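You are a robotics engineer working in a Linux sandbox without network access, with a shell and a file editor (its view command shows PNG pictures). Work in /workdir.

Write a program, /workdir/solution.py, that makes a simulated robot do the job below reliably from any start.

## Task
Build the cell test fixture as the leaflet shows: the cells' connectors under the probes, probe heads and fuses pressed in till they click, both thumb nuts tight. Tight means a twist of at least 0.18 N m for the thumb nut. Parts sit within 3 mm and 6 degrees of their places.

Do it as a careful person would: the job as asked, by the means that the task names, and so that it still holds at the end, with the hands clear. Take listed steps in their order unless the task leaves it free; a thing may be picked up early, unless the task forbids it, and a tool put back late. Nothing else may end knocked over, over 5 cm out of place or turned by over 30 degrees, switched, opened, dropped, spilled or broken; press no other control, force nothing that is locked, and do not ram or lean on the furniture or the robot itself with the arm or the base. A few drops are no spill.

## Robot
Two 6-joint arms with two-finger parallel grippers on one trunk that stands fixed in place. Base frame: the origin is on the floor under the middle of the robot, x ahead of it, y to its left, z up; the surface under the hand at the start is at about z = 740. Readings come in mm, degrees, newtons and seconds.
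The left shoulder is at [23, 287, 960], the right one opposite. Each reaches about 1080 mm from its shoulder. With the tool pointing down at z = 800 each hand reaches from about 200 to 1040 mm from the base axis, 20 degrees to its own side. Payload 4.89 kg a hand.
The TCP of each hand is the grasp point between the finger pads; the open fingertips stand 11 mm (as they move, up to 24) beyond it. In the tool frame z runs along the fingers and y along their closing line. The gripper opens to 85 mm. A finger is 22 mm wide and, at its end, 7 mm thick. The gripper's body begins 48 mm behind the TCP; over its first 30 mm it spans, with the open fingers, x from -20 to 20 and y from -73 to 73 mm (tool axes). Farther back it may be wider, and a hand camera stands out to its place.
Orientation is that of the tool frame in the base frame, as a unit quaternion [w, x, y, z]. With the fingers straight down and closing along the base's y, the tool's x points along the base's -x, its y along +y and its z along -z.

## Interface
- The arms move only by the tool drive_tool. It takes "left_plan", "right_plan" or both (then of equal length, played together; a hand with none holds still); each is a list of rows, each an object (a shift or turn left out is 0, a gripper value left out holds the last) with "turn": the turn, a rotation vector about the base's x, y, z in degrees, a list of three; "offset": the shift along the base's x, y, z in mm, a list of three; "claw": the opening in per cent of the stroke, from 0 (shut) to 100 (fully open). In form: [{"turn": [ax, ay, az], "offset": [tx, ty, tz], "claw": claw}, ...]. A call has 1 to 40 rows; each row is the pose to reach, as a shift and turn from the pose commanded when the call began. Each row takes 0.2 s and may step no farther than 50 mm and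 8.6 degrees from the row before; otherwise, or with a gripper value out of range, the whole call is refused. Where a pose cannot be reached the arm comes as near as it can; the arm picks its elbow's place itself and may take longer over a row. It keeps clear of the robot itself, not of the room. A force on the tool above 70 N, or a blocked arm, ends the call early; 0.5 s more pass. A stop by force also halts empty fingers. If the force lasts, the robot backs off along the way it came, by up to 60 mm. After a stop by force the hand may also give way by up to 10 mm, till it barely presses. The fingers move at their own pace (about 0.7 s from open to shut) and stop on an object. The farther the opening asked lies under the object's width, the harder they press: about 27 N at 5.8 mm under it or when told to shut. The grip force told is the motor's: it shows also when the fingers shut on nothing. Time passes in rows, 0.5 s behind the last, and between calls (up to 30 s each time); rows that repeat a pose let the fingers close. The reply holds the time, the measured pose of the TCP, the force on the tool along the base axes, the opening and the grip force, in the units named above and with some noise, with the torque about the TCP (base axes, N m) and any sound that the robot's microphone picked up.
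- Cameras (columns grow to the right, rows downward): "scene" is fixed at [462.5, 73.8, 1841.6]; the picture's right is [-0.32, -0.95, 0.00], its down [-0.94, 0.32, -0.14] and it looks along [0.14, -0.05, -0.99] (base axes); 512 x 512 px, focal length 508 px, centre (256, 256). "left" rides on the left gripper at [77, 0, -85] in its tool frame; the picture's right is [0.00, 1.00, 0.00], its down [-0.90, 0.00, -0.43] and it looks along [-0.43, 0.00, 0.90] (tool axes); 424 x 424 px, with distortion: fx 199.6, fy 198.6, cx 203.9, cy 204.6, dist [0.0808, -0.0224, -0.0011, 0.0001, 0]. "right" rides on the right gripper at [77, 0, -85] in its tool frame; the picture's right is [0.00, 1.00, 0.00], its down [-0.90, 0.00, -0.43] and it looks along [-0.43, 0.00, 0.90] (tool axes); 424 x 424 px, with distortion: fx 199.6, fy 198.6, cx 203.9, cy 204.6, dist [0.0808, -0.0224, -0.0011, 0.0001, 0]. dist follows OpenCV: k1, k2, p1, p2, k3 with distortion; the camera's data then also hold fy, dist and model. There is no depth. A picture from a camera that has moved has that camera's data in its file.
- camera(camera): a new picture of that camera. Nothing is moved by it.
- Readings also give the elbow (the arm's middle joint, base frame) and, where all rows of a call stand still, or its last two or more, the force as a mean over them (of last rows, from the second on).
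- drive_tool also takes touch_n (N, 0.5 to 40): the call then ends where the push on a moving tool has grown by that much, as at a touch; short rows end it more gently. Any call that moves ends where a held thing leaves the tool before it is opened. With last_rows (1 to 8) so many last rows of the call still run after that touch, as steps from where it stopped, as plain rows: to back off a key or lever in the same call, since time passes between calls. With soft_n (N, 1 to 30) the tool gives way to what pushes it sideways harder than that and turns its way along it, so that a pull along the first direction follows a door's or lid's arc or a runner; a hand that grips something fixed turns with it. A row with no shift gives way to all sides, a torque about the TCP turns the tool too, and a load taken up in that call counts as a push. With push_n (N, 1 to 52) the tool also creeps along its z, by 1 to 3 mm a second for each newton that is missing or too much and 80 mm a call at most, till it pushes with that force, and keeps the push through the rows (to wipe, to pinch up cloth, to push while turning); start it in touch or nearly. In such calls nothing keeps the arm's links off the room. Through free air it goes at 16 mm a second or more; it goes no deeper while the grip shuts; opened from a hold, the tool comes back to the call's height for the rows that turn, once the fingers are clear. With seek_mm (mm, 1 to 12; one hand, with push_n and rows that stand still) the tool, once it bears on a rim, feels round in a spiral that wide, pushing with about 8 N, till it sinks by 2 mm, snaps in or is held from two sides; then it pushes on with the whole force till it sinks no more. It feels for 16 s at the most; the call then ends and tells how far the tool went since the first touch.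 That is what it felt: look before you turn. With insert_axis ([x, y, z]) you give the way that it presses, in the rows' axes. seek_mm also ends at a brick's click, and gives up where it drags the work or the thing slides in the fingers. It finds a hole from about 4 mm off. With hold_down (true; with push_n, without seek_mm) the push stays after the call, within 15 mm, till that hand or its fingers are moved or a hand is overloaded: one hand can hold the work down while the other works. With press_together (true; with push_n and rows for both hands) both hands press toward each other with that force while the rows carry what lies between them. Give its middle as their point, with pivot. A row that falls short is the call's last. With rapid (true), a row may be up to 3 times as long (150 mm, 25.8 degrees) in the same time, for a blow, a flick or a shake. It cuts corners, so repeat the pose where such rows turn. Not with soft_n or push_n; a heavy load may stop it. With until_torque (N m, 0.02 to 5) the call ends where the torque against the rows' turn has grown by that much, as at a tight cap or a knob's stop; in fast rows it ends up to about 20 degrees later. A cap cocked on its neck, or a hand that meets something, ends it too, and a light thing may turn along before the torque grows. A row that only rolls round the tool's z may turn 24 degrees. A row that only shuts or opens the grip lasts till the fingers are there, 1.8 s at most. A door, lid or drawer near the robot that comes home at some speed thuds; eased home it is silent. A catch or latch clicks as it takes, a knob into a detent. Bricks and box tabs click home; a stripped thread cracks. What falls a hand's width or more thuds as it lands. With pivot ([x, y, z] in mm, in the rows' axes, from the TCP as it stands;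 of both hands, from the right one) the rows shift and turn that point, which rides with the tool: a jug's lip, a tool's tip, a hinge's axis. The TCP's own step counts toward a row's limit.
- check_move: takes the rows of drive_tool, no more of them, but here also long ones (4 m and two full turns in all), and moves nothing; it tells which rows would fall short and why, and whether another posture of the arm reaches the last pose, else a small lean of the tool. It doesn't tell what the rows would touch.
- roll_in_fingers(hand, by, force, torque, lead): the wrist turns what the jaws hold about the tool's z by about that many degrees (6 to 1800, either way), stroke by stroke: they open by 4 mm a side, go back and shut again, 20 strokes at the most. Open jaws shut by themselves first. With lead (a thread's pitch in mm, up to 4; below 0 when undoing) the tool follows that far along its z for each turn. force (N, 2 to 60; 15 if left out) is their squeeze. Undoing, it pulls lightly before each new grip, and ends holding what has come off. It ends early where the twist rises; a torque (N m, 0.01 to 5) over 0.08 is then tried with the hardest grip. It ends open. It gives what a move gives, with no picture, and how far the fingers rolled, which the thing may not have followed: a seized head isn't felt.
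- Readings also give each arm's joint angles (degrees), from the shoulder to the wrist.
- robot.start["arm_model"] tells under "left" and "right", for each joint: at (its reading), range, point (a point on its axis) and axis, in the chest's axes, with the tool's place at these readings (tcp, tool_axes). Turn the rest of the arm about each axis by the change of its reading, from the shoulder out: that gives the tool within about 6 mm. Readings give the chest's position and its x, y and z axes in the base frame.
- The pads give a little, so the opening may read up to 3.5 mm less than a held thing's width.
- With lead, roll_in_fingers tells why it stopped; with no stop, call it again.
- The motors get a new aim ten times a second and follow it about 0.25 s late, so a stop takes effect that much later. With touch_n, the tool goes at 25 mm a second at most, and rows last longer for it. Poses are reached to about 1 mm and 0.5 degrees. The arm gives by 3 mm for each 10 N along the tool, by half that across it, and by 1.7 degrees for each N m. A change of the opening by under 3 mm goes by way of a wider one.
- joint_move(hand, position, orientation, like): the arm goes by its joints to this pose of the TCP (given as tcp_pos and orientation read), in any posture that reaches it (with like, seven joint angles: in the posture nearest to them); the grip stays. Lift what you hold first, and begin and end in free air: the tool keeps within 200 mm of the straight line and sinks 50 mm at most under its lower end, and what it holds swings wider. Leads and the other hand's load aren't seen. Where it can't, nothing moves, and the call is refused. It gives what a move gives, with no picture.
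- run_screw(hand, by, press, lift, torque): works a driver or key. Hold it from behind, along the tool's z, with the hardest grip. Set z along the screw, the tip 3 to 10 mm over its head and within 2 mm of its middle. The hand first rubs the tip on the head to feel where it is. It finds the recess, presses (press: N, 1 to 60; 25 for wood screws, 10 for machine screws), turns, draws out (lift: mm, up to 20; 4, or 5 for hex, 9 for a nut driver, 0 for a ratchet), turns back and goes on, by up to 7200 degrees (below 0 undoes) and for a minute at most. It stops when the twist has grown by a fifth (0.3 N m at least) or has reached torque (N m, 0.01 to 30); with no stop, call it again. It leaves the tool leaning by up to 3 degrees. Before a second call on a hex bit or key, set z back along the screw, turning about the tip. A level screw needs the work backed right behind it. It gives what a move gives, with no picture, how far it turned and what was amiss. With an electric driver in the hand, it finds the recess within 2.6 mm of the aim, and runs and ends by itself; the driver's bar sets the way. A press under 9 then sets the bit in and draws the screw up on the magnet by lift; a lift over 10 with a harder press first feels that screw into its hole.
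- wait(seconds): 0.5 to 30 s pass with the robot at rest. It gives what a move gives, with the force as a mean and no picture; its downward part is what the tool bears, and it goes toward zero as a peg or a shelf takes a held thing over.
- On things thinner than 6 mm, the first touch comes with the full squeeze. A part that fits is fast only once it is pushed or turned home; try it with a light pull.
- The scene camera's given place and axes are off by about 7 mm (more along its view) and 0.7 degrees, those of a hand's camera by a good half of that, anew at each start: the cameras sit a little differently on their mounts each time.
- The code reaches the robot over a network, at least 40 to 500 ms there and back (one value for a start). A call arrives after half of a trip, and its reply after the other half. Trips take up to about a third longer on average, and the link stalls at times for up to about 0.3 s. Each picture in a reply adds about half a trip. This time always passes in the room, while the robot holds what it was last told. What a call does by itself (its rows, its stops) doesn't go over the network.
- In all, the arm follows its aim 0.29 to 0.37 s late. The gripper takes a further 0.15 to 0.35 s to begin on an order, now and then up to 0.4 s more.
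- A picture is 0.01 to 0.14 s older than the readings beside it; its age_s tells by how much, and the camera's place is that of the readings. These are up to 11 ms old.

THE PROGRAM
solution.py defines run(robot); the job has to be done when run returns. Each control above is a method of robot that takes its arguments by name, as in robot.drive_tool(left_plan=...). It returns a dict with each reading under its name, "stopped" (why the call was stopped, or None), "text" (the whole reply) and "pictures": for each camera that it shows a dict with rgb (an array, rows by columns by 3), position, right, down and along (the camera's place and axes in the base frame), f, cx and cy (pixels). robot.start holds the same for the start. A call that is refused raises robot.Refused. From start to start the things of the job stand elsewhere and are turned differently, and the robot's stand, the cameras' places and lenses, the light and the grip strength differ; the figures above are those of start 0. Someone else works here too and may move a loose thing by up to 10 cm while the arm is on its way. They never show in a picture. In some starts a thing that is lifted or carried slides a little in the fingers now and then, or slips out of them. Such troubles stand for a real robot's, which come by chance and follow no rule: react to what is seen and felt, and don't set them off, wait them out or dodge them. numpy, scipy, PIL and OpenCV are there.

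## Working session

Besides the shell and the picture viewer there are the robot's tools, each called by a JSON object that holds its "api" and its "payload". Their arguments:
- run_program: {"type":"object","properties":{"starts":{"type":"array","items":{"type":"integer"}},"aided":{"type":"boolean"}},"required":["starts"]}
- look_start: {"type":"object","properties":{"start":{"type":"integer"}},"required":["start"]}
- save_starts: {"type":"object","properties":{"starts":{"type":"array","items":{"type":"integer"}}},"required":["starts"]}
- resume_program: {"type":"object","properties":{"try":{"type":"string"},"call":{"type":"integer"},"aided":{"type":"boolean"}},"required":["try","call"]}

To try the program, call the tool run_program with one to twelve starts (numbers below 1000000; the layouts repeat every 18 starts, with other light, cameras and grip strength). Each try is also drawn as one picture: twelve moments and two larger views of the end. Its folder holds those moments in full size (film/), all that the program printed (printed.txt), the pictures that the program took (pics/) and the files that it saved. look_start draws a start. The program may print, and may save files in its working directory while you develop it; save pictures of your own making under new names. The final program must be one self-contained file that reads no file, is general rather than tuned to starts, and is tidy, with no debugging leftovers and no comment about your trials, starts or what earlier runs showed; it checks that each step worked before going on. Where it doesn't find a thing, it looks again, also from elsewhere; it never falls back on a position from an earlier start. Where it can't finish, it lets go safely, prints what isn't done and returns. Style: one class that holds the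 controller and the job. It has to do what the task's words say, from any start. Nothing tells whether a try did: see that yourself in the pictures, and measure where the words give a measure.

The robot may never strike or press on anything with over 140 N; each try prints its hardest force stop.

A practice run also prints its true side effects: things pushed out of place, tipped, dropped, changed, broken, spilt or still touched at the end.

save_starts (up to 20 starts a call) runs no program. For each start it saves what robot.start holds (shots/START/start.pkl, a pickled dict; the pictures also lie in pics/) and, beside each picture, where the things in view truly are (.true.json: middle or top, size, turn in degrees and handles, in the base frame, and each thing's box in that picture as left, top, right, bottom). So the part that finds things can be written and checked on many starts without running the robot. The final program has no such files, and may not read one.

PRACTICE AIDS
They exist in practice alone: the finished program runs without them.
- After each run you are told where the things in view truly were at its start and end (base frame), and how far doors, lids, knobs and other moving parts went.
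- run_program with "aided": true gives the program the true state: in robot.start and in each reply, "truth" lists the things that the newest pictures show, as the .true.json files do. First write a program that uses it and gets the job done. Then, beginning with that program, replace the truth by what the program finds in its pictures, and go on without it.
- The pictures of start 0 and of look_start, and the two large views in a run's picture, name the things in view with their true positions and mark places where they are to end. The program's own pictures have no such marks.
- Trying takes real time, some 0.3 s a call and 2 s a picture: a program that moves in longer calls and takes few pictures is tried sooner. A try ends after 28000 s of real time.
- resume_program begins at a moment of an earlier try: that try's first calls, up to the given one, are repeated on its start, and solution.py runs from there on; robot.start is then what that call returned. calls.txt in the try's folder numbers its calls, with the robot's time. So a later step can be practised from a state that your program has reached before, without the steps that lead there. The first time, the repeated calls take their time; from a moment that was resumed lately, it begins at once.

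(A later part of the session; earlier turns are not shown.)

```bash
cd /workdir && cat src/c_vision.py src/d_arms.py
```

```text
# ---------------------------------------------------------------- pictures

SWATCHES = {"table": (52, 103, 155), "violet": (62, 106, 196), "brown": (150, 108, 73),
            "green": (77, 168, 102), "scarlet": (208, 68, 66), "pink": (235, 140, 138),
            "gold": (230, 200, 75), "straw": (250, 232, 130), "white": (150, 150, 150)}
BLENDS = {"red": {"scarlet": 1, "pink": 1}, "yellow": {"gold": 1, "straw": 1},
          "brass": {"yellow": 1, "brown": 1, "white": 0.3}, "bore": {"brown": 1, "dark": 1}}
TELLTALES = {"brass": "yellow", "bore": "yellow", "foil": "dark", "label": "white"}
LOOKALIKES = {"brass": ("yellow",), "yellow": ("brass",), "foil": ("dark",),
              "dark": ("foil", "gap"), "white": ("label",), "label": ("white",)}
UNSEEN = 0.3
FOUND = 0.3
FAINT, FAIR, CLEAR = 0.45, 0.55, 0.75


def chroma(colours):
    logs = np.log(colours / colours.mean(-1, keepdims=True) + 0.1)
    return logs - logs.mean(-1, keepdims=True)


def tones_of(rgb):
    """Each pixel's share (0 to 255) in each tone. The table's blue tells the light and the cast."""
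    rgb = cv2.GaussianBlur(np.float32(rgb), (0, 0), 0.6) + 1
    red, green, blue = np.moveaxis(rgb, -1, 0)
    table = rgb[(blue > 1.25 * green) & (green > 1.4 * red) & (blue > 60)]
    if len(table) > 3000:
        rgb = rgb * SWATCHES["table"] / np.median(table, 0)
    swatches = chroma(np.array(list(SWATCHES.values())) + 4.0)
    unlike = ((chroma(rgb + 4)[..., None, :] - swatches) ** 2).sum(-1)
    shares = np.exp((unlike.min(-1, keepdims=True) - unlike) / 0.008)
    tones = dict(zip(SWATCHES, np.moveaxis(shares / shares.sum(-1, keepdims=True), -1, 0)))
    grey, brightness = tones["white"], rgb.mean(-1)
    tones["white"] = grey * np.interp(brightness, [105, 135], [0, 1])
    tones["dark"] = grey * np.interp(brightness, [105, 135], [1, 0])
    tones["foil"] = grey * np.interp(brightness, [90, 220], [1, 0])
    tones["label"] = grey - tones["foil"]
    tones["paper"] = 1 - tones["table"]
    for name, blend in BLENDS.items():
        tones[name] = sum(share * tones[tone] for tone, share in blend.items())
    return {name: np.uint8(255 * shares.clip(0, 1) + 0.5) for name, shares in tones.items()}


def given_pose(picture):
    axes = np.array([picture["right"], picture["down"], picture["along"]], float).T
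    pose = shift(*picture["position"])
    pose[:3, :3] = Rotation.from_matrix(axes).as_matrix()
    return pose


def make_view(picture, given, mount, blockers):
    """A picture with its camera. mount corrects the camera's given pose; blockers hide things."""
    rgb = np.asarray(picture["rgb"], np.uint8)
    return SimpleNamespace(
        rgb=rgb, tones=tones_of(rgb), given=given, mount=mount, blockers=blockers,
        focal=np.array([picture["f"], picture.get("fy", picture["f"])]),
        centre=np.array([picture["cx"], picture["cy"]]), dist=picture.get("dist", np.zeros(5)))


def camera_pose(view, mount=None):
    return view.given @ motion(view.mount if mount is None else mount)


def project(view, points, mount=None):
    return pixels_of(view, carry(inverse(camera_pose(view, mount)), points))


def pixels_of(view, local):
    depth = np.maximum(local[..., 2], 1.0)
    a, b = np.clip(local[..., 0] / depth, -1.5, 1.5), np.clip(local[..., 1] / depth, -1.5, 1.5)
    k1, k2, p1, p2 = map(float, view.dist[:4])
    square = a * a + b * b
    scale = 1 + k1 * square + k2 * square * square
    return view.centre + view.focal * np.stack(
        [a * scale + 2 * p1 * a * b + p2 * (square + 2 * a * a),
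         b * scale + 2 * p2 * a * b + p1 * (square + 2 * b * b)], -1)


def fill(canvas, pixels, value):
    outline = cv2.convexHull(np.round(pixels * 16).astype(np.int32))
    cv2.fillConvexPoly(canvas, outline, value, shift=4)


def free_pixels(view, blockers):
    """The part of a picture that neither the hand nor one of the blockers covers."""
    free = np.ones(view.rgb.shape[:2], np.float32)
    for blocks, pose in [*view.blockers, *blockers]:
        for block in blocks:
            fill(free, project(view, carry(pose, hull(block))), 0)
    return cv2.erode(free, np.ones((3, 3)))


# ---------------------------------------------------------------- finding things by their tones


def ground(views, tones, blockers, middle, span, pitch):
    """Maps of the tones on a level square round middle, as the steepest views show them."""
    half = int(span / pitch / 8 + 1) * 8
    spots, coarse = (np.dstack([*np.meshgrid(steps, steps), np.zeros((len(steps),) * 2)]) + middle
                     for steps in (np.arange(0.5 - half, half) * pitch,
                                   np.arange(4 - half, half, 8) * pitch))
    total = np.full(spots.shape[:2], 1e-6, np.float32)
    maps = {tone: UNSEEN * total for tone in tones}
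    for view in views:
        away = coarse - camera_pose(view)[:3, 3]
        pixels, weight = (cv2.resize(values.astype(np.float32), total.shape) for values in
                          (project(view, coarse), (away[..., 2] / length(away)) ** 8))
        weight *= cv2.remap(free_pixels(view, blockers), pixels, None, cv2.INTER_NEAREST)
        total += weight
        for tone in tones:
            maps[tone] += weight / 255 * cv2.remap(view.tones[tone], pixels, None, cv2.INTER_LINEAR)
    return spots, {tone: shares / total for tone, shares in maps.items()}


def table_outline(views, middle, span):
    """The corners of the table top, as far as the views show it."""
    spots, maps = ground(views, ["table"], [], middle, span, 4)
    blue = cv2.erode((maps["table"] > 0.7).astype(np.uint8), np.ones((5, 5)))
    _, labels, sizes, _ = cv2.connectedComponentsWithStats(blue)
    largest = labels == 1 + sizes[1:, cv2.CC_STAT_AREA].argmax()
    return cv2.convexHull(spots[largest][:, :2].astype(np.float32))[:, 0]


def stencils(kind, pose, eye, pitch):
    """For each tone, the weights that score a thing at this pose on the level z = 0.

    The tones of its top count for it, and its main tone counts against it just outside its outline.
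    """
    blocks = [block for block in kind.blocks if block.tone]
    tones = list(dict.fromkeys(block.tone for block in blocks))
    bodies = [carry(pose, hull(block)) for block in blocks]
    shadows = [(eye + (body - eye) * eye[2] / (eye[2] - body[:, 2:]))[:, :2] for body in bodies]
    uppers = [body[:, 2] > body[:, 2].mean() - 0.01 for body in bodies]
    fine, band = pitch / 3, max(5.5, kind.radius / 20)
    half = int((max(np.abs(shadow).max() for shadow in shadows) + band + 4) / pitch)
    size = 2 * half + 1
    labels = np.full((3 * size,) * 2, 255, np.uint8)
    for index in np.argsort([body[:, 2].max() + 0.01 * number * pose[2, 2]
                             for number, body in enumerate(bodies)]):
        corners = shadows[index] / fine + 3 * half + 1
        fill(labels, corners, 254)
        fill(labels, corners[uppers[index]], tones.index(blocks[index].tone))
    areas = {tone: labels == index for index, tone in enumerate(tones)}
    bare = labels == 255
    outside = cv2.distanceTransform(np.uint8(bare | areas.pop("any", False)), cv2.DIST_L2, 3) * fine
    against = bare & (outside > 1.5) & (outside < 1.5 + band) | areas.pop("gap", False)
    weights = {tone: area / np.sqrt(area.sum() + 1) for tone, area in areas.items()}
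    total = sum(weight.sum() for weight in weights.values())
    weights[tones[0]] -= against * weights[tones[0]].sum() / against.sum()
    return {tone: 9 * cv2.resize(weight / total, (size, size), interpolation=cv2.INTER_AREA)
            for tone, weight in weights.items()}


def search(kind, stance, views, blockers, middle, span, outline):
    """The best score (1 at most) and pose of a thing within span of middle and in the outline.

    stance is how it rests, as its pose on the level of middle when it is not turned.
    """
    pitch = max(1.0, span / 270, min(kind.radius / 36, 3.5), np.sqrt(kind.radius * span) / 55)
    period = kind.symmetry if abs(stance[2, 2]) > 0.98 else 360
    yaws = np.arange(0, max(period, 1), min(15, 90 * pitch / kind.radius))
    level = middle + [0, 0, carry(stance, hull(kind.blocks[0]))[:, 2].max()]
    eye = camera_pose(views[0])[:3, 3] - level if len(views) == 1 else np.array([0, 0, 1e4])
    tones = {block.tone for block in kind.blocks} - {None, "gap", "any"}
    spots, maps = ground(views, tones, blockers, level, span + min(kind.radius, 120) + 10, pitch)
    allowed = np.zeros(spots.shape[:2], np.uint8)
    fill(allowed, (outline - spots[0, 0, :2]) / pitch, 1)
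    barred = (allowed == 0) | (np.abs(spots - level).max(-1) > span)
    best = -np.inf, None
    for yaw in yaws:
        pose = shift(z=middle[2] - level[2]) @ turn(z=yaw) @ stance
        scores = sum(cv2.filter2D(maps[tone], -1, weights)
                     for tone, weights in stencils(kind, pose, eye, pitch).items())
        scores[barred] = -1
        place = np.unravel_index(scores.argmax(), scores.shape)
        if scores[place] > best[0]:
            best = scores[place], shift(*spots[place]) @ pose
    return best


# ---------------------------------------------------------------- measuring things by their edges

# A pose, the share of the thing's edge points that the pictures bear out, and their number.
Match = namedtuple("Match", "pose support count")


def trace(view, kind, pose, reach, blockers):
    """Looks for a thing's edges within reach pixels of where they are expected."""
    eye = camera_pose(view)[:3, 3]
    own_eye = carry(inverse(pose), eye)
    step = max(1.0, 2 * length(own_eye) / view.focal[0])
    by_outline = kind.by_outline or abs(pose[2, 2]) < 0.7
    points, ways = (outline_edges if by_outline else face_edges)(kind.blocks, own_eye, step)
    placed = carry(pose, points)
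    pixels = project(view, placed)
    seen = ~hidden(points, own_eye, kind.blocks, -0.05)
    seen &= ((pixels > reach + 3) & (pixels < view.rgb.shape[0] - reach - 4)).all(1)
    for blocks, where in [*view.blockers, *blockers]:
        back = inverse(where)
        seen &= ~hidden(carry(back, placed), carry(back, eye), blocks, 0.5)
    along = project(view, carry(pose, points + 0.1 * ways)) - pixels
    seen &= length(along) > 0.03 * view.focal[0] / length(placed - eye)
    points, pixels, along = points[seen], pixels[seen], along[seen]
    normals = along[:, ::-1] * [1, -1] / length(along)[:, None]
    steps = np.arange(-reach - 1, reach + 1.01, 0.25)
    spots = pixels[:, None] + steps[:, None] * normals[:, None]
    colours = np.stack([map_coordinates(view.rgb[..., channel], spots.T[::-1], float, 1).T
                        for channel in range(3)], -1)
    slope = length(colours[:, 6:] - colours[:, :-6]) / 1.5
    before, middle, after = slope[:, :-2], slope[:, 1:-1], slope[:, 2:]
    offsets = steps[4:-4]
    merit = np.where((middle >= before) & (middle > after) & (middle > 6),
                     np.sqrt(middle) * np.exp(-(offsets / reach) ** 2), 0)
    best = np.arange(len(points)), merit.argmax(1)
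    bend = np.minimum(before[best] - 2 * middle[best] + after[best], -1e-6)
    offset = offsets[best[1]] + 0.125 * (before[best] - after[best]) / bend
    met = merit[best] > 0
    return SimpleNamespace(
        view=view, sought=len(points), points=points[met], normals=normals[met],
        pixels=(pixels + offset[:, None] * normals)[met],
        weights=np.minimum(middle[best] / 40, 1)[met])


def misses(traces, pose, mount=None):
    """How many pixels each traced edge point lies from the thing at this pose."""
    return np.concatenate([
        ((project(traced.view, carry(pose, traced.points), mount) - traced.pixels)
         * traced.normals).sum(1) for traced in traces])


def adjusted(values, spread, traces, reach, model):
    """Values that lay a thing better on its traced edges, and the misses that are left.

    model gives the thing's pose and the camera's mount for the values, spread their likely size.
    """
    weights = np.concatenate([traced.weights for traced in traces])
    doubt = np.diag(1 / np.square(np.maximum(spread, 1e-3)))
    for _ in range(3):
        errors = misses(traces, *model(values))
        slopes = np.array([(misses(traces, *model(values + nudge)) - errors) / 1e-3
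                           for nudge in 1e-3 * np.eye(len(values))])
        weighted = slopes * weights / (1 + (4 * errors / reach) ** 2)
        values = values - np.linalg.solve(weighted @ slopes.T + doubt,
                                          weighted @ errors + doubt @ values)
    return values, errors


def fit(kind, pose, views, blockers, spread, reaches=(4, 3, 2, 1.5), axes=np.eye(4)):
    """Moves a pose till the thing's edges lie on those seen.

    spread is how far it may be off: three shifts and three turns, along the given axes.
    """
    frame = axes.copy()
    frame[:3, 3] = carry(pose, kind.middle)
    own, change = inverse(frame) @ pose, np.zeros(6)

    def model(values):
        return frame @ motion(values) @ own, None

    for reach in reaches:
        traces = [trace(view, kind, model(change)[0], reach, blockers) for view in views]
        change, errors = adjusted(change, spread, traces, reach, model)
    sought = max(sum(traced.sought for traced in traces), 20)
    return Match(model(change)[0], np.sum(np.abs(errors) < 0.8) / sought, sought)


def best_of(matches):
    return max(matches, key=lambda match: match.support)


def fit_mount(kind, pose, views, outline):
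    """Corrects the mount shared by views from all round a thing on the table. Gives its match."""
    mount = views[0].mount
    seen = np.array([search(kind, np.eye(4), [view], [], pose[:3, 3], 25, outline)[1][:3, 3]
                     for view in views])
    pose = shift(*seen.mean(0) - pose[:3, 3]) @ pose
    mount[:3] += np.mean([(seen.mean(0) - point) @ camera_pose(view)[:3, :3]
                          for point, view in zip(seen, views)], 0)

    def model(values):
        return pose @ shift(*values[6:8]) @ turn(z=values[8]), values[:6]

    change = np.pad(mount, (0, 3))
    for reach in (12, 9, 7, 5, 4, 3, 2, 2, 1.5):
        traces = [trace(view, kind, model(change)[0], reach, []) for view in views]
        change = adjusted(change, [4, 4, 5, 0.5, 0.5, 0.5, 10, 10, 5], traces, reach, model)[0]
        mount[:] = change[:6]
    return fit(kind, model(change)[0], views, [], np.zeros(6), (1.5,))


def shapes_of(things, *but):
    return [(thing.kind.blocks, thing.pose) for thing in things
            if thing.pose is not None and not any(thing is other for other in but)]


# ---------------------------------------------------------------- finding a thing however it lies


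def evidence(view, tone, known):
    """How much each pixel speaks for or against a new thing of this tone among the known things."""
    explained, covered = np.zeros((2, *view.rgb.shape[:2]), np.float32)
    for blocks, pose in known:
        for block in blocks:
            pixels = project(view, carry(pose, hull(block)))
            fill(covered, pixels, 1)
            if block.tone in (None, "paper", tone, *LOOKALIKES.get(tone, ())) and (
                    block.top > block.foot or block.tone != "foil"):
                fill(explained, pixels, 1)
    explained, covered = (cv2.dilate(area, np.ones((5, 5))) for area in (explained, covered))
    shares, telltale = view.tones[tone] / 255, view.tones[TELLTALES.get(tone, tone)] / 255
    values = np.where(covered, telltale * (1 - 0.85 * explained) - (1 - shares) / 2, 2 * shares - 1)
    return np.pad(np.where(free_pixels(view, []), values, -0.05), 1, constant_values=-0.05)


def pose_scorer(kind, views, known):
    """A function that tells, for many poses at once, how many mm2 of the views speak for each."""
    points, areas, tones = facets(kind.blocks, max(3.5, kind.radius / 8))
    names = sorted({tone for tone in tones if tone in views[0].tones})
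    toned = np.isin(tones, names)
    points, areas = np.float32(points[toned].T), np.float32(areas[toned].T)
    layers = np.array([names.index(tone) for tone in tones[toned]])
    maps = [np.float32([evidence(view, tone, known) for tone in names]) for view in views]

    def score(poses, least=-1):
        total = np.zeros(len(poses))
        for (view, values), first in product(zip(views, maps), range(0, len(poses), 200)):
            local = np.float32(inverse(camera_pose(view)) @ poses[first:first + 200])
            sight = -np.einsum("pij,pi->pj", local[:, :3, :3], local[:, :3, 3])
            facing = np.maximum(sight / length(sight)[:, None] @ areas, 0)
            spots = np.swapaxes(local[:, :3, :3] @ points + local[:, :3, 3:], 1, 2)
            pixels = np.clip(pixels_of(view, spots) + 1.5, 0, values.shape[1] - 1).astype(int)
            votes = values[layers, pixels[..., 1], pixels[..., 0]].clip(least)
            total[first:first + 200] += (facing * votes).sum(1)
        return total / len(views)

    return score


def climb(kind, score, poses, sizes, level, random):
    """Improves each pose by random steps of the given sizes. Gives the poses and their scores."""
    middle, spread = kind.middle, kind.body.var(0)
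    corners = np.concatenate([hull(block) for block in solids(kind.blocks)])
    for size in sizes:
        steps = size * random.normal(size=(len(poses), 16, 6)) * random.random((len(poses), 16, 6))
        steps[:, 0] = 0
        shifts, turns = np.hsplit(steps.reshape(-1, 6), 2)
        change = np.tile(np.eye(4), (len(shifts), 1, 1))
        change[:, :3, :3] = Rotation.from_rotvec(turns / np.sqrt(spread.sum() - spread)).as_matrix()
        change[:, :3, 3] = middle + shifts - change[:, :3, :3] @ middle
        trials = np.repeat(poses, 16, 0) @ change
        trials[:, 2, 3] = np.maximum(trials[:, 2, 3], level - (trials[:, 2, :3] @ corners.T).min(1))
        scores = score(trials).reshape(-1, 16)
        poses = trials[16 * np.arange(len(poses)) + scores.argmax(1)]
    return poses, scores.max(1)


def likely_poses(kind, score, place, span):
    """Poses within span of a place on the table that the tones speak for, in every stance."""
    random = np.random.default_rng(0)
    turns = np.array([[turn(z=yaw) @ stance @ shift(*-kind.middle) for yaw in range(0, 360, 30)]
                      for stance in kind.stances])
    count = int(np.clip(100 * (span / kind.radius) ** 2, 3000, 20000))
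    spots = place + random.uniform([-span, -span, 2], [span, span, 70], (count, 3))
    poses = random.choice(turns.reshape(-1, 4, 4), count)
    poses[:, :3, 3] += spots
    promise = score(poses, least=0)
    enough, sizes = 0.3 * promise.max(), np.geomspace(0.25 * kind.radius, 1.5, 9)
    for _ in range(6):
        if promise.max() <= enough:
            return
        spot = spots[promise.argmax()]
        promise[length((spots - spot)[:, :2]) < 12 + kind.radius / 2] = 0
        for seeds in shift(*spot) @ turns:
            poses, scores = climb(kind, score, seeds, sizes, place[2], random)
            poses, scores = climb(kind, score, poses[np.argsort(-scores)[:3]],
                                  np.geomspace(3, 0.4, 12), place[2], random)
            yield from poses[scores > 0]


def unrest(kind, pose, known, level):
    """By how much a thing at this pose would float over what is under it, or sink into it."""
    points = carry(pose, kind.body)
    gaps = np.min([gaps_to(blocks, carry(inverse(where), points)) for blocks, where in known], 0)
    gaps[kind.body[:, 2] < min([grip.low for grip in kind.grips], default=0) - 2] *= 0.2
    return abs(min(gaps.min(), points[:, 2].min() - level))


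def recognise(kind, views, known, place, span, guesses):
    """The pose of a thing near a place that its tones and edges bear out best, if any does."""
    score, middle = pose_scorer(kind, views, known), shift(*kind.middle)
    tried, rated = [], [(0, None)]

    def rate(start, tilt, bonus):
        match = fit(kind, start, views, known, [4, 4, 4, tilt, tilt, 15], (5, 4, 3, 2, 1.5))
        if match.support > FAIR and match.count > 50:
            bonus -= 0.04 * max(0, unrest(kind, match.pose, known, place[2]) - 2.5)
            rated.append((match.count * (match.support + bonus - 0.5)
                          + score(match.pose[None])[0] / 20, match.pose))
        return match

    for pose in (*guesses, *likely_poses(kind, score, place, span)):
        for flip in (np.eye(4), ON_TOP, turn(y=180), turn(z=180)):
            start = pose @ middle @ flip @ inverse(middle)
            if any(all(apart(kind, start, other) < (3, 8)) for other in tried):
                continue
            tried.append(start)
            match = rate(start, 15, 0)
            if match.support < 0.4:
                break
            rate(levelled(kind, match.pose), 0, 0.06)
    return max(rated, key=lambda option: option[0])[1]
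# ---------------------------------------------------------------- the arms

SIDES, OTHER = {"left": 1, "right": -1}, {"left": "right", "right": "left"}
ARM_REACH, WRIST_ASIDE, WRIST_LINK, TOOL_LENGTH, JOINT_RADIUS = 805.0, 134.0, 100.0, 242.0, 62.0


def arm_at(shoulder, side, pose):
    """How the arm stands for a tool pose: its heading, its spare reach and its wrist's joints."""
    centre = pose[:3, 3] - TOOL_LENGTH * pose[:3, 2]
    out = centre - shoulder
    aside = np.arcsin(min(1.0, WRIST_ASIDE / length(out[:2])))
    heading = np.arctan2(out[1], out[0]) + side * aside
    across = np.array([-np.sin(heading), np.cos(heading), 0])
    link = np.cross(pose[:3, 2], across)
    first = centre - WRIST_LINK * link / length(link)
    forearm = first + side * WRIST_ASIDE * across
    return SimpleNamespace(heading=np.degrees(heading), joints=np.array([centre, first, forearm]),
                           spare=ARM_REACH - length(forearm - shoulder))


def coordinates(pose, heading):
    """A tool pose as place, lean and spin, the spin within half a turn of the arm's heading."""
    lean = np.cross([0, 0, -1], pose[:3, 2])
    lean *= tilt_of(-pose[:3, 2]) / max(length(lean), 1e-9)
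    spin = yaw_of(turn(*-lean) @ pose @ DOWN)
    return np.r_[pose[:3, 3], lean[:2], heading + wrapped(spin - heading)]


def tool_pose(values):
    return shift(*values[:3]) @ turn(*values[3:5]) @ turn(z=values[5]) @ DOWN


def grasp_on(kind, grip, flip, angle, stances):
    """The tool's pose in a part's frame, as deep as the floor under each of the stances allows.

    The hand is turned by flip about the part's axis, and leans by angle about its closing line.
    """
    middle = carry(turn(z=grip.direction - 90), [grip.along, 0, grip.z])
    axes = turn(z=grip.direction + flip - 90) @ turn(y=angle) @ DOWN
    ups = [stance[2, :3] for stance in stances]
    aside = np.clip(12 * np.mean(ups, 0) @ axes[:3, 0], -6, 6)
    depth = 6.0
    for up in ups:
        floor = (kind.body @ up).min() + (grip.low if up[2] > 0.9 else min(grip.low, 1.5))
        slope = up @ axes[:3, 0]
        room = up @ middle + aside * slope - PAD_HALF * abs(slope) - floor
        depth = min(depth, room / max(-up @ axes[:3, 2], 0.1))
    return shift(*middle) @ axes @ shift(aside, 0, depth - fingertip(grip.width))


def fits_hand(kind, grip, grasp):
    """Whether nothing of a part but what lies between the fingers comes near the hand."""
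    return distance(hand_shape(grip.width + 12), carry(inverse(grasp), kind.body)) > 1


def standoff(kind, grip, grasp):
    """How far the hand must back off from a grasp for its fingertips to be clear of the part."""
    points = carry(inverse(grasp), kind.body)
    return fingertip(grip.width) - points[np.abs(points[:, 0]) < 2 * PAD_HALF, 2].min() + 8
```

```bash
cd /workdir && sed -n 1,470p src/e_job.py
```

```text
# ---------------------------------------------------------------- the job

# Each step: the kind of part, its seat on the base, and how far above the seat it first meets it.
STEPS = [
    (LONG_NEST, shift(-45, 9.5, PLATE), 7), (SHORT_NEST, shift(22.6, 24.5, PLATE), 7),
    (LONG_CELL, shift(-45, 9.5, PLATE + NEST_FLOOR) @ turn(z=90), 5),
    (SHORT_CELL, shift(22.6, 24.5, PLATE + NEST_FLOOR) @ turn(z=90), 5),
    *((SLEEVE, shift(side * POST_X, POST_Y, PLATE), 54) for side in SIGNS),
    (BAR, shift(0, POST_Y, PLATE + 26), 28),
    *((HEAD, shift(side * WINDOW_X, POST_Y, PLATE + 14), 22) for side in SIGNS),
    *((BUSH, shift(side * POST_X, POST_Y, PLATE + 36), 18) for side in SIGNS),
    *((NUT, shift(side * POST_X, POST_Y, PLATE + 46), 8) for side in SIGNS),
    *((kind, shift(x, SOCKET_Y, SOCKET_TOP - 12), 12)
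      for kind, x in zip((RED_FUSE, YELLOW_FUSE), SOCKET_XS)),
]
CELLS, PLUGS = (LONG_CELL, SHORT_CELL), (HEAD, RED_FUSE, YELLOW_FUSE)
FASTENED = (*PLUGS, NUT)
NUT_TORQUE, NUT_LEAD = 0.32, 1.25

BENCH_MIDDLE, BENCH_SPAN = (720.0, 0.0), 640
NEAR_VIEWS = [(560, 430, 0), (560, 130, 0)]
FAR_VIEWS = [(820, 80, -90), (800, 400, 90), (740, 330, 0)]
RELAYS = [(560, 0), (450, 120), (450, -120), (700, 0)]
MEETING, MEETING_HEADING = (520, 0, 250), -52
GIVE = 0.47
STEEP, LEVEL = (0, 63), (68, 112)

# Where a part may be put: on which thing (None for the table or the other hand), its poses there,
# how far above them it first meets something, how the hand may lean, and what each pose costs.
Place = namedtuple("Place", "anchor poses entry leans costs", defaults=(0,))

# A way to take a part: the hand, how far it opens, the part's pose and the tool's pose in it.
Move = namedtuple("Move", "hand grip opening source grasp")


def placed(place, pose):
    return place.anchor.pose @ pose if place.anchor else pose


class Setback(Exception):
    """A step did not work out, but may be tried again."""


class FixtureBuilder:
    """Drives the two arms, keeps track of the things on the table and builds the fixture."""

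    def __init__(self, robot):
        self.robot = robot
        self.reading = robot.start
        chest, model = np.array(robot.start["chest position"]), robot.start["arm_model"]
        self.shoulders = {hand: chest + model[hand]["point"][0] for hand in SIDES}
        self.aims = {hand: self.tool(hand) for hand in SIDES}
        self.cameras = {hand: inverse(self.tool(hand)) @ given_pose(robot.start["pictures"][hand])
                        for hand in SIDES}
        self.mounts = {hand: np.zeros(6) for hand in SIDES}
        self.levels = dict.fromkeys(SIDES, 740.0)
        self.hand = "left"
        self.held = None
        self.sunk = 0.0
        self.latched = False
        self.mishaps = []
        self.searched = []
        self.views = []
        self.outline = None
        self.base, self.leaflet, self.holder, self.rest = (
            SimpleNamespace(kind=kind, pose=None, last=None)
            for kind in (BASE, LEAFLET, HOLDER, CELL_REST))
        self.parts = [SimpleNamespace(kind=kind, pose=None, last=None, seat=seat, entry=entry,
                                      fitted=False) for kind, seat, entry in STEPS]
        self.things = [self.base, self.leaflet, self.holder, self.rest, *self.parts]

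    # ------------------------------------------------------------ readings and plain moves

    def tool(self, hand=None):
        hand = hand or self.hand
        pose = shift(*self.reading[f"{hand}_tcp_pos"])
        w, x, y, z = self.reading[f"{hand}_orientation"]
        pose[:3, :3] = Rotation.from_quat([x, y, z, w]).as_matrix()
        return pose

    def opening(self):
        return self.reading[f"{self.hand}_width"]

    def level(self):
        return self.levels[self.hand]

    def on_table(self, point):
        return np.array([*point[:2], self.level()])

    def aim(self):
        """The best guess of the commanded pose.

        Every move lands with a little scatter, and a push leaves the command under the tool.
        """
        aim, tool = self.aims[self.hand], self.tool()
        near = length((aim - tool)[:3, 3]) < 4
        return shift(z=-self.sunk) @ (between(aim, tool, 0.5) if near else tool)

    def mishap(self, pose, text):
        """A setback that speaks against working at this tool pose again."""
        self.mishaps.append(pose)
        return Setback(text)

    def lose(self, part, point):
        """Notes that a part has to be looked for, near a point."""
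        part.pose, part.last = None, point

    def drive(self, rows, **options):
        self.reading = self.robot.drive_tool(**{f"{self.hand}_plan": rows}, **options)
        for sound in re.findall(r"\b(?:snap|click|pop)\b", self.reading["text"]):
            self.latched = sound != "pop"
        if self.held and self.opening() < self.held.width - 6:
            self.lose(self.held.part, carry(self.tool() @ self.held.pose, self.held.kind.middle))
            self.held, self.sunk, self.aims[self.hand] = None, 0.0, self.tool()
            raise Setback("it slipped out of the fingers")
        return self.reading["stopped"]

    def arm(self, pose, hand=None):
        hand = hand or self.hand
        return arm_at(self.shoulders[hand], SIDES[hand], pose)

    def sweep(self, start, goal):
        """The poses of a straight move that keeps the wrist within its range."""
        one, two = (coordinates(pose, self.arm(pose).heading) for pose in (start, goal))
        step = two - one
        count = int(max(length(step[:3]) / 40, (length(step[3:5]) + abs(step[5])) / 7.5)) + 1
        return [tool_pose(one + step * (index + 1) / count) for index in range(count)]

    def move(self, goal, **options):
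        """Goes straight to a pose. Gives the reason if it was stopped."""
        start, self.sunk = self.aim(), 0.0
        poses = self.sweep(start, goal)
        for first in range(0, len(poses), 22):
            leg = poses[first:first + 22]
            stopped = self.drive([{"offset": (pose - start)[:3, 3].tolist(),
                                   "turn": turn_between(start, pose).tolist()}
                                  for pose in leg + leg[-1:]], **options)
            start = self.aims[self.hand] = self.tool() if stopped else leg[-1]
            if stopped:
                return stopped
        return None

    def go(self, goal):
        stopped, tool = self.move(goal), self.tool()
        if stopped or length((tool - goal)[:3, 3]) > 15 or length(turn_between(tool, goal)) > 8:
            raise self.mishap(goal, f"a move fell short ({stopped})")

    def settle(self, goal, points, tolerance):
        """Repeats small moves till these points of the tool frame are where the goal has them."""
        for attempt in range(12):
            error = np.abs(carry(self.tool(), points) - carry(goal, points))
            limit = np.array(tolerance) * (1 + attempt / 8)
            if length(error[:, :2]).max() < limit[0] and error[:, 2].max() < limit[1]:
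                return
            touching = length(self.reading[f"{self.hand}_force"]) > 5
            if touching or self.move(shift(z=limit[1] * 0.5 * (-1) ** attempt) @ goal, touch_n=6):
                return

    def grip(self, opening):
        if abs(opening - self.opening()) > 3 or self.reading[f"{self.hand}_grasp_force"] > 5:
            self.drive([{"claw": float(np.clip(100 * opening / STROKE, 0, 100))}] * 2)

    def push(self, force, rows, way=(0, 0, 0), **options):
        """Creeps down till the hand pushes with this force, and along a way. Gives how deep."""
        height = self.tool()[2, 3]
        self.drive([{"offset": (np.array(way) * (row + 1) / rows).tolist()} for row in range(rows)],
                   push_n=force, insert_axis=[0, 0, -1], **options)
        self.aims[self.hand] = self.tool()
        self.sunk = GIVE * max(0.0, self.reading[f"{self.hand}_force"][2])
        return height - self.tool()[2, 3]

    # ------------------------------------------------------------ moves among the things

    def obstacles(self, *but):
        but += (self.held.part,) if self.held else ()
        return np.concatenate([np.zeros((0, 3))] + [
            carry(thing.pose, thing.kind.body) for thing in self.things
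            if thing.pose is not None and not any(thing is other for other in but)])

    def clearance(self, pose, opening, points, hand=None, loaded=True):
        """How near the hand, its wrist and what it holds come to these points or the table."""
        joints = self.arm(pose, hand).joints
        local = carry(inverse(pose), points)
        near = local[length(local) < 170]
        high = points[points[:, 2] > joints[:, 2].min() - JOINT_RADIUS - 40]
        gaps = [distance(hand_shape(opening), near),
                distance(CAMERA_SHAPE, local[local[:, 2] < -20]),
                carry(pose, CAMERA_CORNERS)[:, 2].min() - self.level(),
                joints[:, 2].min() - self.level() - JOINT_RADIUS,
                *(length(high - joint).min(initial=np.inf) - JOINT_RADIUS for joint in joints)]
        if self.held and loaded:
            gaps.append(distance(self.held.kind.blocks, carry(inverse(self.held.pose), near)))
        return min(gaps)

    def reachable(self, pose):
        """The pose, drawn toward the shoulder as far as it is out of reach."""
        for _ in range(80):
            if self.arm(pose).spare > -6:
                break
            inward = (self.shoulders[self.hand] - pose[:3, 3])[:2]
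            pose = shift(*5 * inward / length(inward)) @ pose
        return pose

    def beyond_reach(self, point):
        """By how much a point of the table is too far for either hand to point straight down at."""
        pose = shift(*self.on_table(point)) @ DOWN
        return max(0.0, min(-self.arm(pose, hand).spare for hand in SIDES))

    def above(self, pose, opening=0.0):
        """The lowest pose over this one at which the hand and its load are well clear."""
        opening, points = max(opening, self.opening()), self.obstacles()
        lowest = lowest_of_hand(pose, opening)
        if self.held:
            lowest = min(lowest, carry(pose @ self.held.pose, self.held.kind.body)[:, 2].min())
        for rise in max(0.0, self.level() + 55 - lowest) + np.arange(0, 260, 8):
            raised = self.reachable(shift(z=rise) @ pose)
            if self.clearance(raised, opening, points) > 16:
                return raised
        raise self.mishap(pose, "there is no room for the hand")

    def rise(self):
        goal = self.above(self.tool())
        if length((goal - self.tool())[:3, 3]) > 5:
            self.go(goal)

    def travel(self, goal):
        """Goes to a pose in free air, over or round what stands between."""
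        self.rise()
        start, points = self.tool(), self.obstacles()
        floor = max(start[2, 3], goal[2, 3])
        for back, rise in product((0, 100, 200), (0, 25, 50, 80, 130)):
            ends = [self.reachable(shift(-back, 0, floor + rise - pose[2, 3]) @ pose)
                    for pose in (start, goal)]
            corners = [start, *ends, goal]
            if back + rise == 0 and abs(start[2, 3] - goal[2, 3]) < 25:
                corners = [start, goal]
            poses = [pose for pair in zip(corners, corners[1:]) for pose in self.sweep(*pair)[:-1]]
            if all(self.clearance(pose, self.opening(), points) > 12 for pose in poses):
                for corner, following in zip(corners[1:], corners[2:]):
                    if all(length((corner - end)[:3, 3]) > 8 for end in (self.tool(), following)):
                        self.go(corner)
                self.go(goal)
                return
        raise self.mishap(goal, "there is no free way for the hand")

    def park(self):
        self.travel(shift(430, 480 * SIDES[self.hand], self.level() + 280) @ DOWN)

    def use(self, hand):
        if hand != self.hand:
            self.park()
            self.hand = hand

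    def hands(self):
        """The hands that are free to work, the one in use first."""
        return [self.hand] if self.held else [self.hand, OTHER[self.hand]]

    # ------------------------------------------------------------ looking

    def look(self):
        """A picture of the hand's camera, placed by the tool's reading so that the two agree."""
        picture = self.robot.camera(camera=self.hand)["pictures"][self.hand]
        blockers = [(hand_shape(self.opening()), self.tool())]
        if self.held:
            blockers.append((self.held.kind.blocks, self.tool() @ self.held.pose))
        return make_view(picture, self.tool() @ self.cameras[self.hand], self.mounts[self.hand],
                         blockers)

    def look_round(self, place, stations):
        """Pictures of a place from several sides; each station is a spin and a height."""
        self.rise()
        if not self.held:
            self.grip(STROKE)
        heading, views = self.arm(shift(*place) @ DOWN).heading, []
        for spin, height in stations:
            pose = shift(*place[:2], self.level() + height) @ turn(z=heading + spin) @ DOWN
            self.travel(self.above(pose))
            views.append(self.look())
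        return views

    def scan(self, spots):
        """Takes pictures of the table from above with both hands."""
        for hand in self.hands():
            self.use(hand)
            for x, y, yaw in spots:
                side = SIDES[hand]
                pose = shift(x, y * side, self.level() + 220) @ turn(z=yaw * side) @ DOWN
                if self.clearance(pose, STROKE, self.obstacles()) > 30:
                    self.travel(self.reachable(pose))
                    self.grip(STROKE)
                    self.views.append(self.look())
            spots = spots[::-1]

    def blockers(self, thing):
        """The shapes that may hide a thing, or be taken for it."""
        but = [thing, self.held.part] if self.held else [thing]
        return shapes_of(self.things, *but)

    def masks(self, thing, height):
        """Those parts of the blockers that rise above the level on which a thing rests."""
        floor = height + 2 if height > self.level() + 2 else -np.inf
        return [([block for block in blocks if carry(pose, hull(block))[:, 2].max() > floor], pose)
                for blocks, pose in self.blockers(thing)]

    def spot(self, thing):
        """Looks for an upright thing all over the table in the pictures of the scans."""
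        middle, span = self.on_table(BENCH_MIDDLE), BENCH_SPAN
        if thing.kind in CELLS and self.rest.pose is not None:
            along = CELL_REST_X if thing.kind is LONG_CELL else -CELL_REST_X
            middle, span = carry(self.rest.pose, [along, 0, CELL_REST_TOP]), 25
        score, pose = search(thing.kind, np.eye(4), self.views, self.masks(thing, middle[2]),
                             middle, span, self.outline)
        thing.pose = pose if score > FOUND else None

    def survey(self):
        """Finds the things on the table and calibrates both hands."""
        self.views = []
        self.park()
        self.hand = OTHER[self.hand]
        for spots in (NEAR_VIEWS, FAR_VIEWS):
            self.scan(spots)
            self.outline = table_outline(self.views, self.on_table(BENCH_MIDDLE), BENCH_SPAN + 60)
            self.leaflet.pose = None
            self.spot(self.base)
            self.spot(self.leaflet)
        if self.base.pose is None:
            self.seek(self.base)
        self.spot(self.holder)
        for hand in self.hands():
            self.use(hand)
            self.calibrate()
        self.spot(self.rest)
        for kind in (LONG_NEST, SHORT_NEST, *CELLS, BAR, *PLUGS, SLEEVE, NUT, BUSH):
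            for part in self.parts:
                if part.kind is kind:
                    self.spot(part)
        return True

    def free_spot(self, near, room, *but):
        """The place closest to near that has bare table all round it."""
        middle = self.on_table(near)
        spots, maps = ground(self.views, ["table"], [], middle, 350, 5)
        free = np.uint8(maps["table"] > 0.8)
        for x, y, _ in (self.obstacles(*but) - spots[0, 0]) / 5:
            cv2.circle(free, (round(x), round(y)), 1, 0, -1)
        gaps = 5 * cv2.distanceTransform(np.pad(free, 1), cv2.DIST_L2, 5)[1:-1, 1:-1]
        cost = length(spots - middle) + 20 * np.maximum(room - gaps, 0)
        return spots[np.unravel_index(cost.argmin(), cost.shape)]

    def calibrate(self):
        """Feels the table's height, and measures how the hand's camera sits on its mount."""
        shoulder = self.shoulders[self.hand]
        thing = min((thing for thing in (self.base, self.holder) if thing.pose is not None),
                    key=lambda thing: length(thing.pose[:3, 3] - shoulder))
        place = thing.pose[:3, 3]
        spot = self.free_spot(place + 0.1 * (shoulder - place), 60)
        self.grip(0)
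        self.travel(shift(*spot) @ shift(z=130) @ DOWN)
        self.go(shift(z=-75) @ self.tool())
        self.push(4, 28)
        if self.push(4, 5) > 0.5 and self.push(4, 20) > 20:
            raise Setback("the table is not where it should be")
        self.levels[self.hand] = self.tool()[2, 3] - fingertip(0)
        self.go(shift(z=110) @ self.tool())
        views = self.look_round(place, ((-135, 130), (-45, 170), (45, 130), (135, 170)))
        thing.pose[2, 3] = self.level()
        match = fit_mount(thing.kind, thing.pose, views, self.outline)
        if match.support < CLEAR:
            self.mounts[self.hand][:] = 0
            raise Setback(f"the {self.hand} camera could not be calibrated")
        thing.pose = match.pose
        self.views += views

    def measure(self, thing, pose, view):
        """Fits a thing's edges in a view, starting from a pose and from round it."""
        spins_unseen = not thing.kind.symmetry and abs(pose[2, 2]) > 0.99
        spread = [4, 4, 0.7, 0, 0, 0 if spins_unseen else 8]
        yaws = (0, 180) if thing.kind in CELLS and pose[2, 2] > 0.9 else (0,)
        return best_of(fit(thing.kind, shift(x, y) @ pose @ turn(z=yaw), [view],
                           self.blockers(thing), spread)
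                       for yaw in yaws for x, y in product((0, -3.5, 3.5), repeat=2))

    def sight(self, thing, view):
        """Measures a thing anew, round where it was. Gives how far it has shifted and turned."""
        kind, before = thing.kind, thing.pose
        stance = rested(kind, before)
        middle = (before - stance)[:3, 3]
        best = self.measure(thing, before, view)
        for span, enough in ((20, CLEAR), (130, FAIR)):
            if best.support < enough:
                score, pose = search(kind, stance, [view], self.masks(thing, middle[2]), middle,
                                     span, self.outline)
                match = self.measure(thing, pose, view)
                if score > FOUND and match.support > best.support + 0.05:
                    best = match
        change = apart(kind, before, best.pose)
        if best.support < (FAINT if all(change < (3, 6)) else FAIR + 0.05):
            return None
        self.update(thing, nearest(kind, best.pose, before))
        return change

    def update(self, thing, pose):
        if thing is self.base:
            for part in self.parts:
                if part.fitted:
                    part.pose = pose @ inverse(thing.pose) @ part.pose
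        thing.pose = pose

    def locate(self, thing, point, spin=0):
        """Looks for a thing near a point from three sides, however it lies. Tells if found."""
        kind, place = thing.kind, self.on_table(point)
        height = max(100, 1.5 * kind.radius) + abs(spin)
        pose = shift(*place) @ shift(z=height) @ DOWN
        self.use(max(self.hands(), key=lambda hand: min(self.arm(pose, hand).spare, 0)))
        views = self.look_round(place, [(side + spin, height) for side in (-120, 0, 120)])
        for other in (self.base, self.holder, self.rest):
            if other is not thing and other.pose is not None:
                match = fit(other.kind, other.pose, views, self.blockers(other), [4, 4, 0, 0, 0, 4])
                if match.support > FAINT and match.count > 300:
                    self.update(other, match.pose)
        known = self.blockers(thing)
        guesses = [search(kind, np.eye(4), views, known, place, 170, self.outline)[1]]
        if kind.grips:
            guesses.append(self.base.pose @ thing.seat)
        pose = recognise(kind, views, known, place, 170, guesses)
        if pose is not None:
            self.update(thing, pose)
        return pose is not None

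    def seek(self, thing):
        """Looks for a thing where it was last, and then all over the table."""
        if thing.last is not None and any(self.locate(thing, thing.last, spin) for spin in (0, 40)):
            return
        self.views = []
        self.scan(NEAR_VIEWS + FAR_VIEWS)
        for _ in range(3):
            found = [search(thing.kind, rested(thing.kind, stance), self.views,
                            self.blockers(thing) + self.searched, self.on_table(BENCH_MIDDLE),
                            BENCH_SPAN, self.outline) for stance in thing.kind.stances]
            point = self.on_table(max(found, key=lambda option: option[0])[1][:3, 3])
            if self.locate(thing, point):
                return
            self.searched = [*self.searched[-8:], ([disc(0, 0, 200, 0, 1)], shift(*point))]
        raise Setback("it is not to be found")

    # ------------------------------------------------------------ choosing a grasp and a place

    def strain(self, hand, pose, rise, leans, slack=0):
        """What a tool pose costs the arm; infinite where it cannot take it and rise from it."""
        tilt = tilt_of(-pose[:3, 2])
        outward = leans is LEVEL and pose[1, 2] * SIDES[hand] > 0
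        if outward or not leans[0] <= tilt <= leans[1] + slack or abs(pose[2, 1]) > 0.75:
            return np.inf
        arm = self.arm(pose, hand)
        spare = min(arm.spare, self.arm(shift(z=rise) @ pose, hand).spare + 6)
        spin = abs(coordinates(pose, arm.heading)[5] - arm.heading)
        if spare < -slack or spin > 168 + slack - 0.4 * tilt or tilt > 25 and distance(
                CAMERA_SHAPE[:1], carry(inverse(pose), arm.joints[1:])) < JOINT_RADIUS + 10 - slack:
            return np.inf
        mishaps = sum(length((pose - other)[:3, 3]) < 150 and length(turn_between(pose, other)) < 15
                      for other in self.mishaps)
        lean = min(tilt, abs(90 - tilt)) if leans is LEVEL else tilt
        return lean + (spin / 60) ** 2 + max(0, 30 - spare) / 4 + 40 * mishaps

    def crowding(self, hand, pose, opening, points, slack):
        """What the things round a tool pose cost; infinite where one or the table is in the way."""
        gap = np.inf
        if lowest_of_hand(pose, opening) < self.level() - 1 - slack:
            return gap
        for way in (shift(z=3) @ pose, shift(z=25) @ pose, pose @ shift(z=-25)):
```

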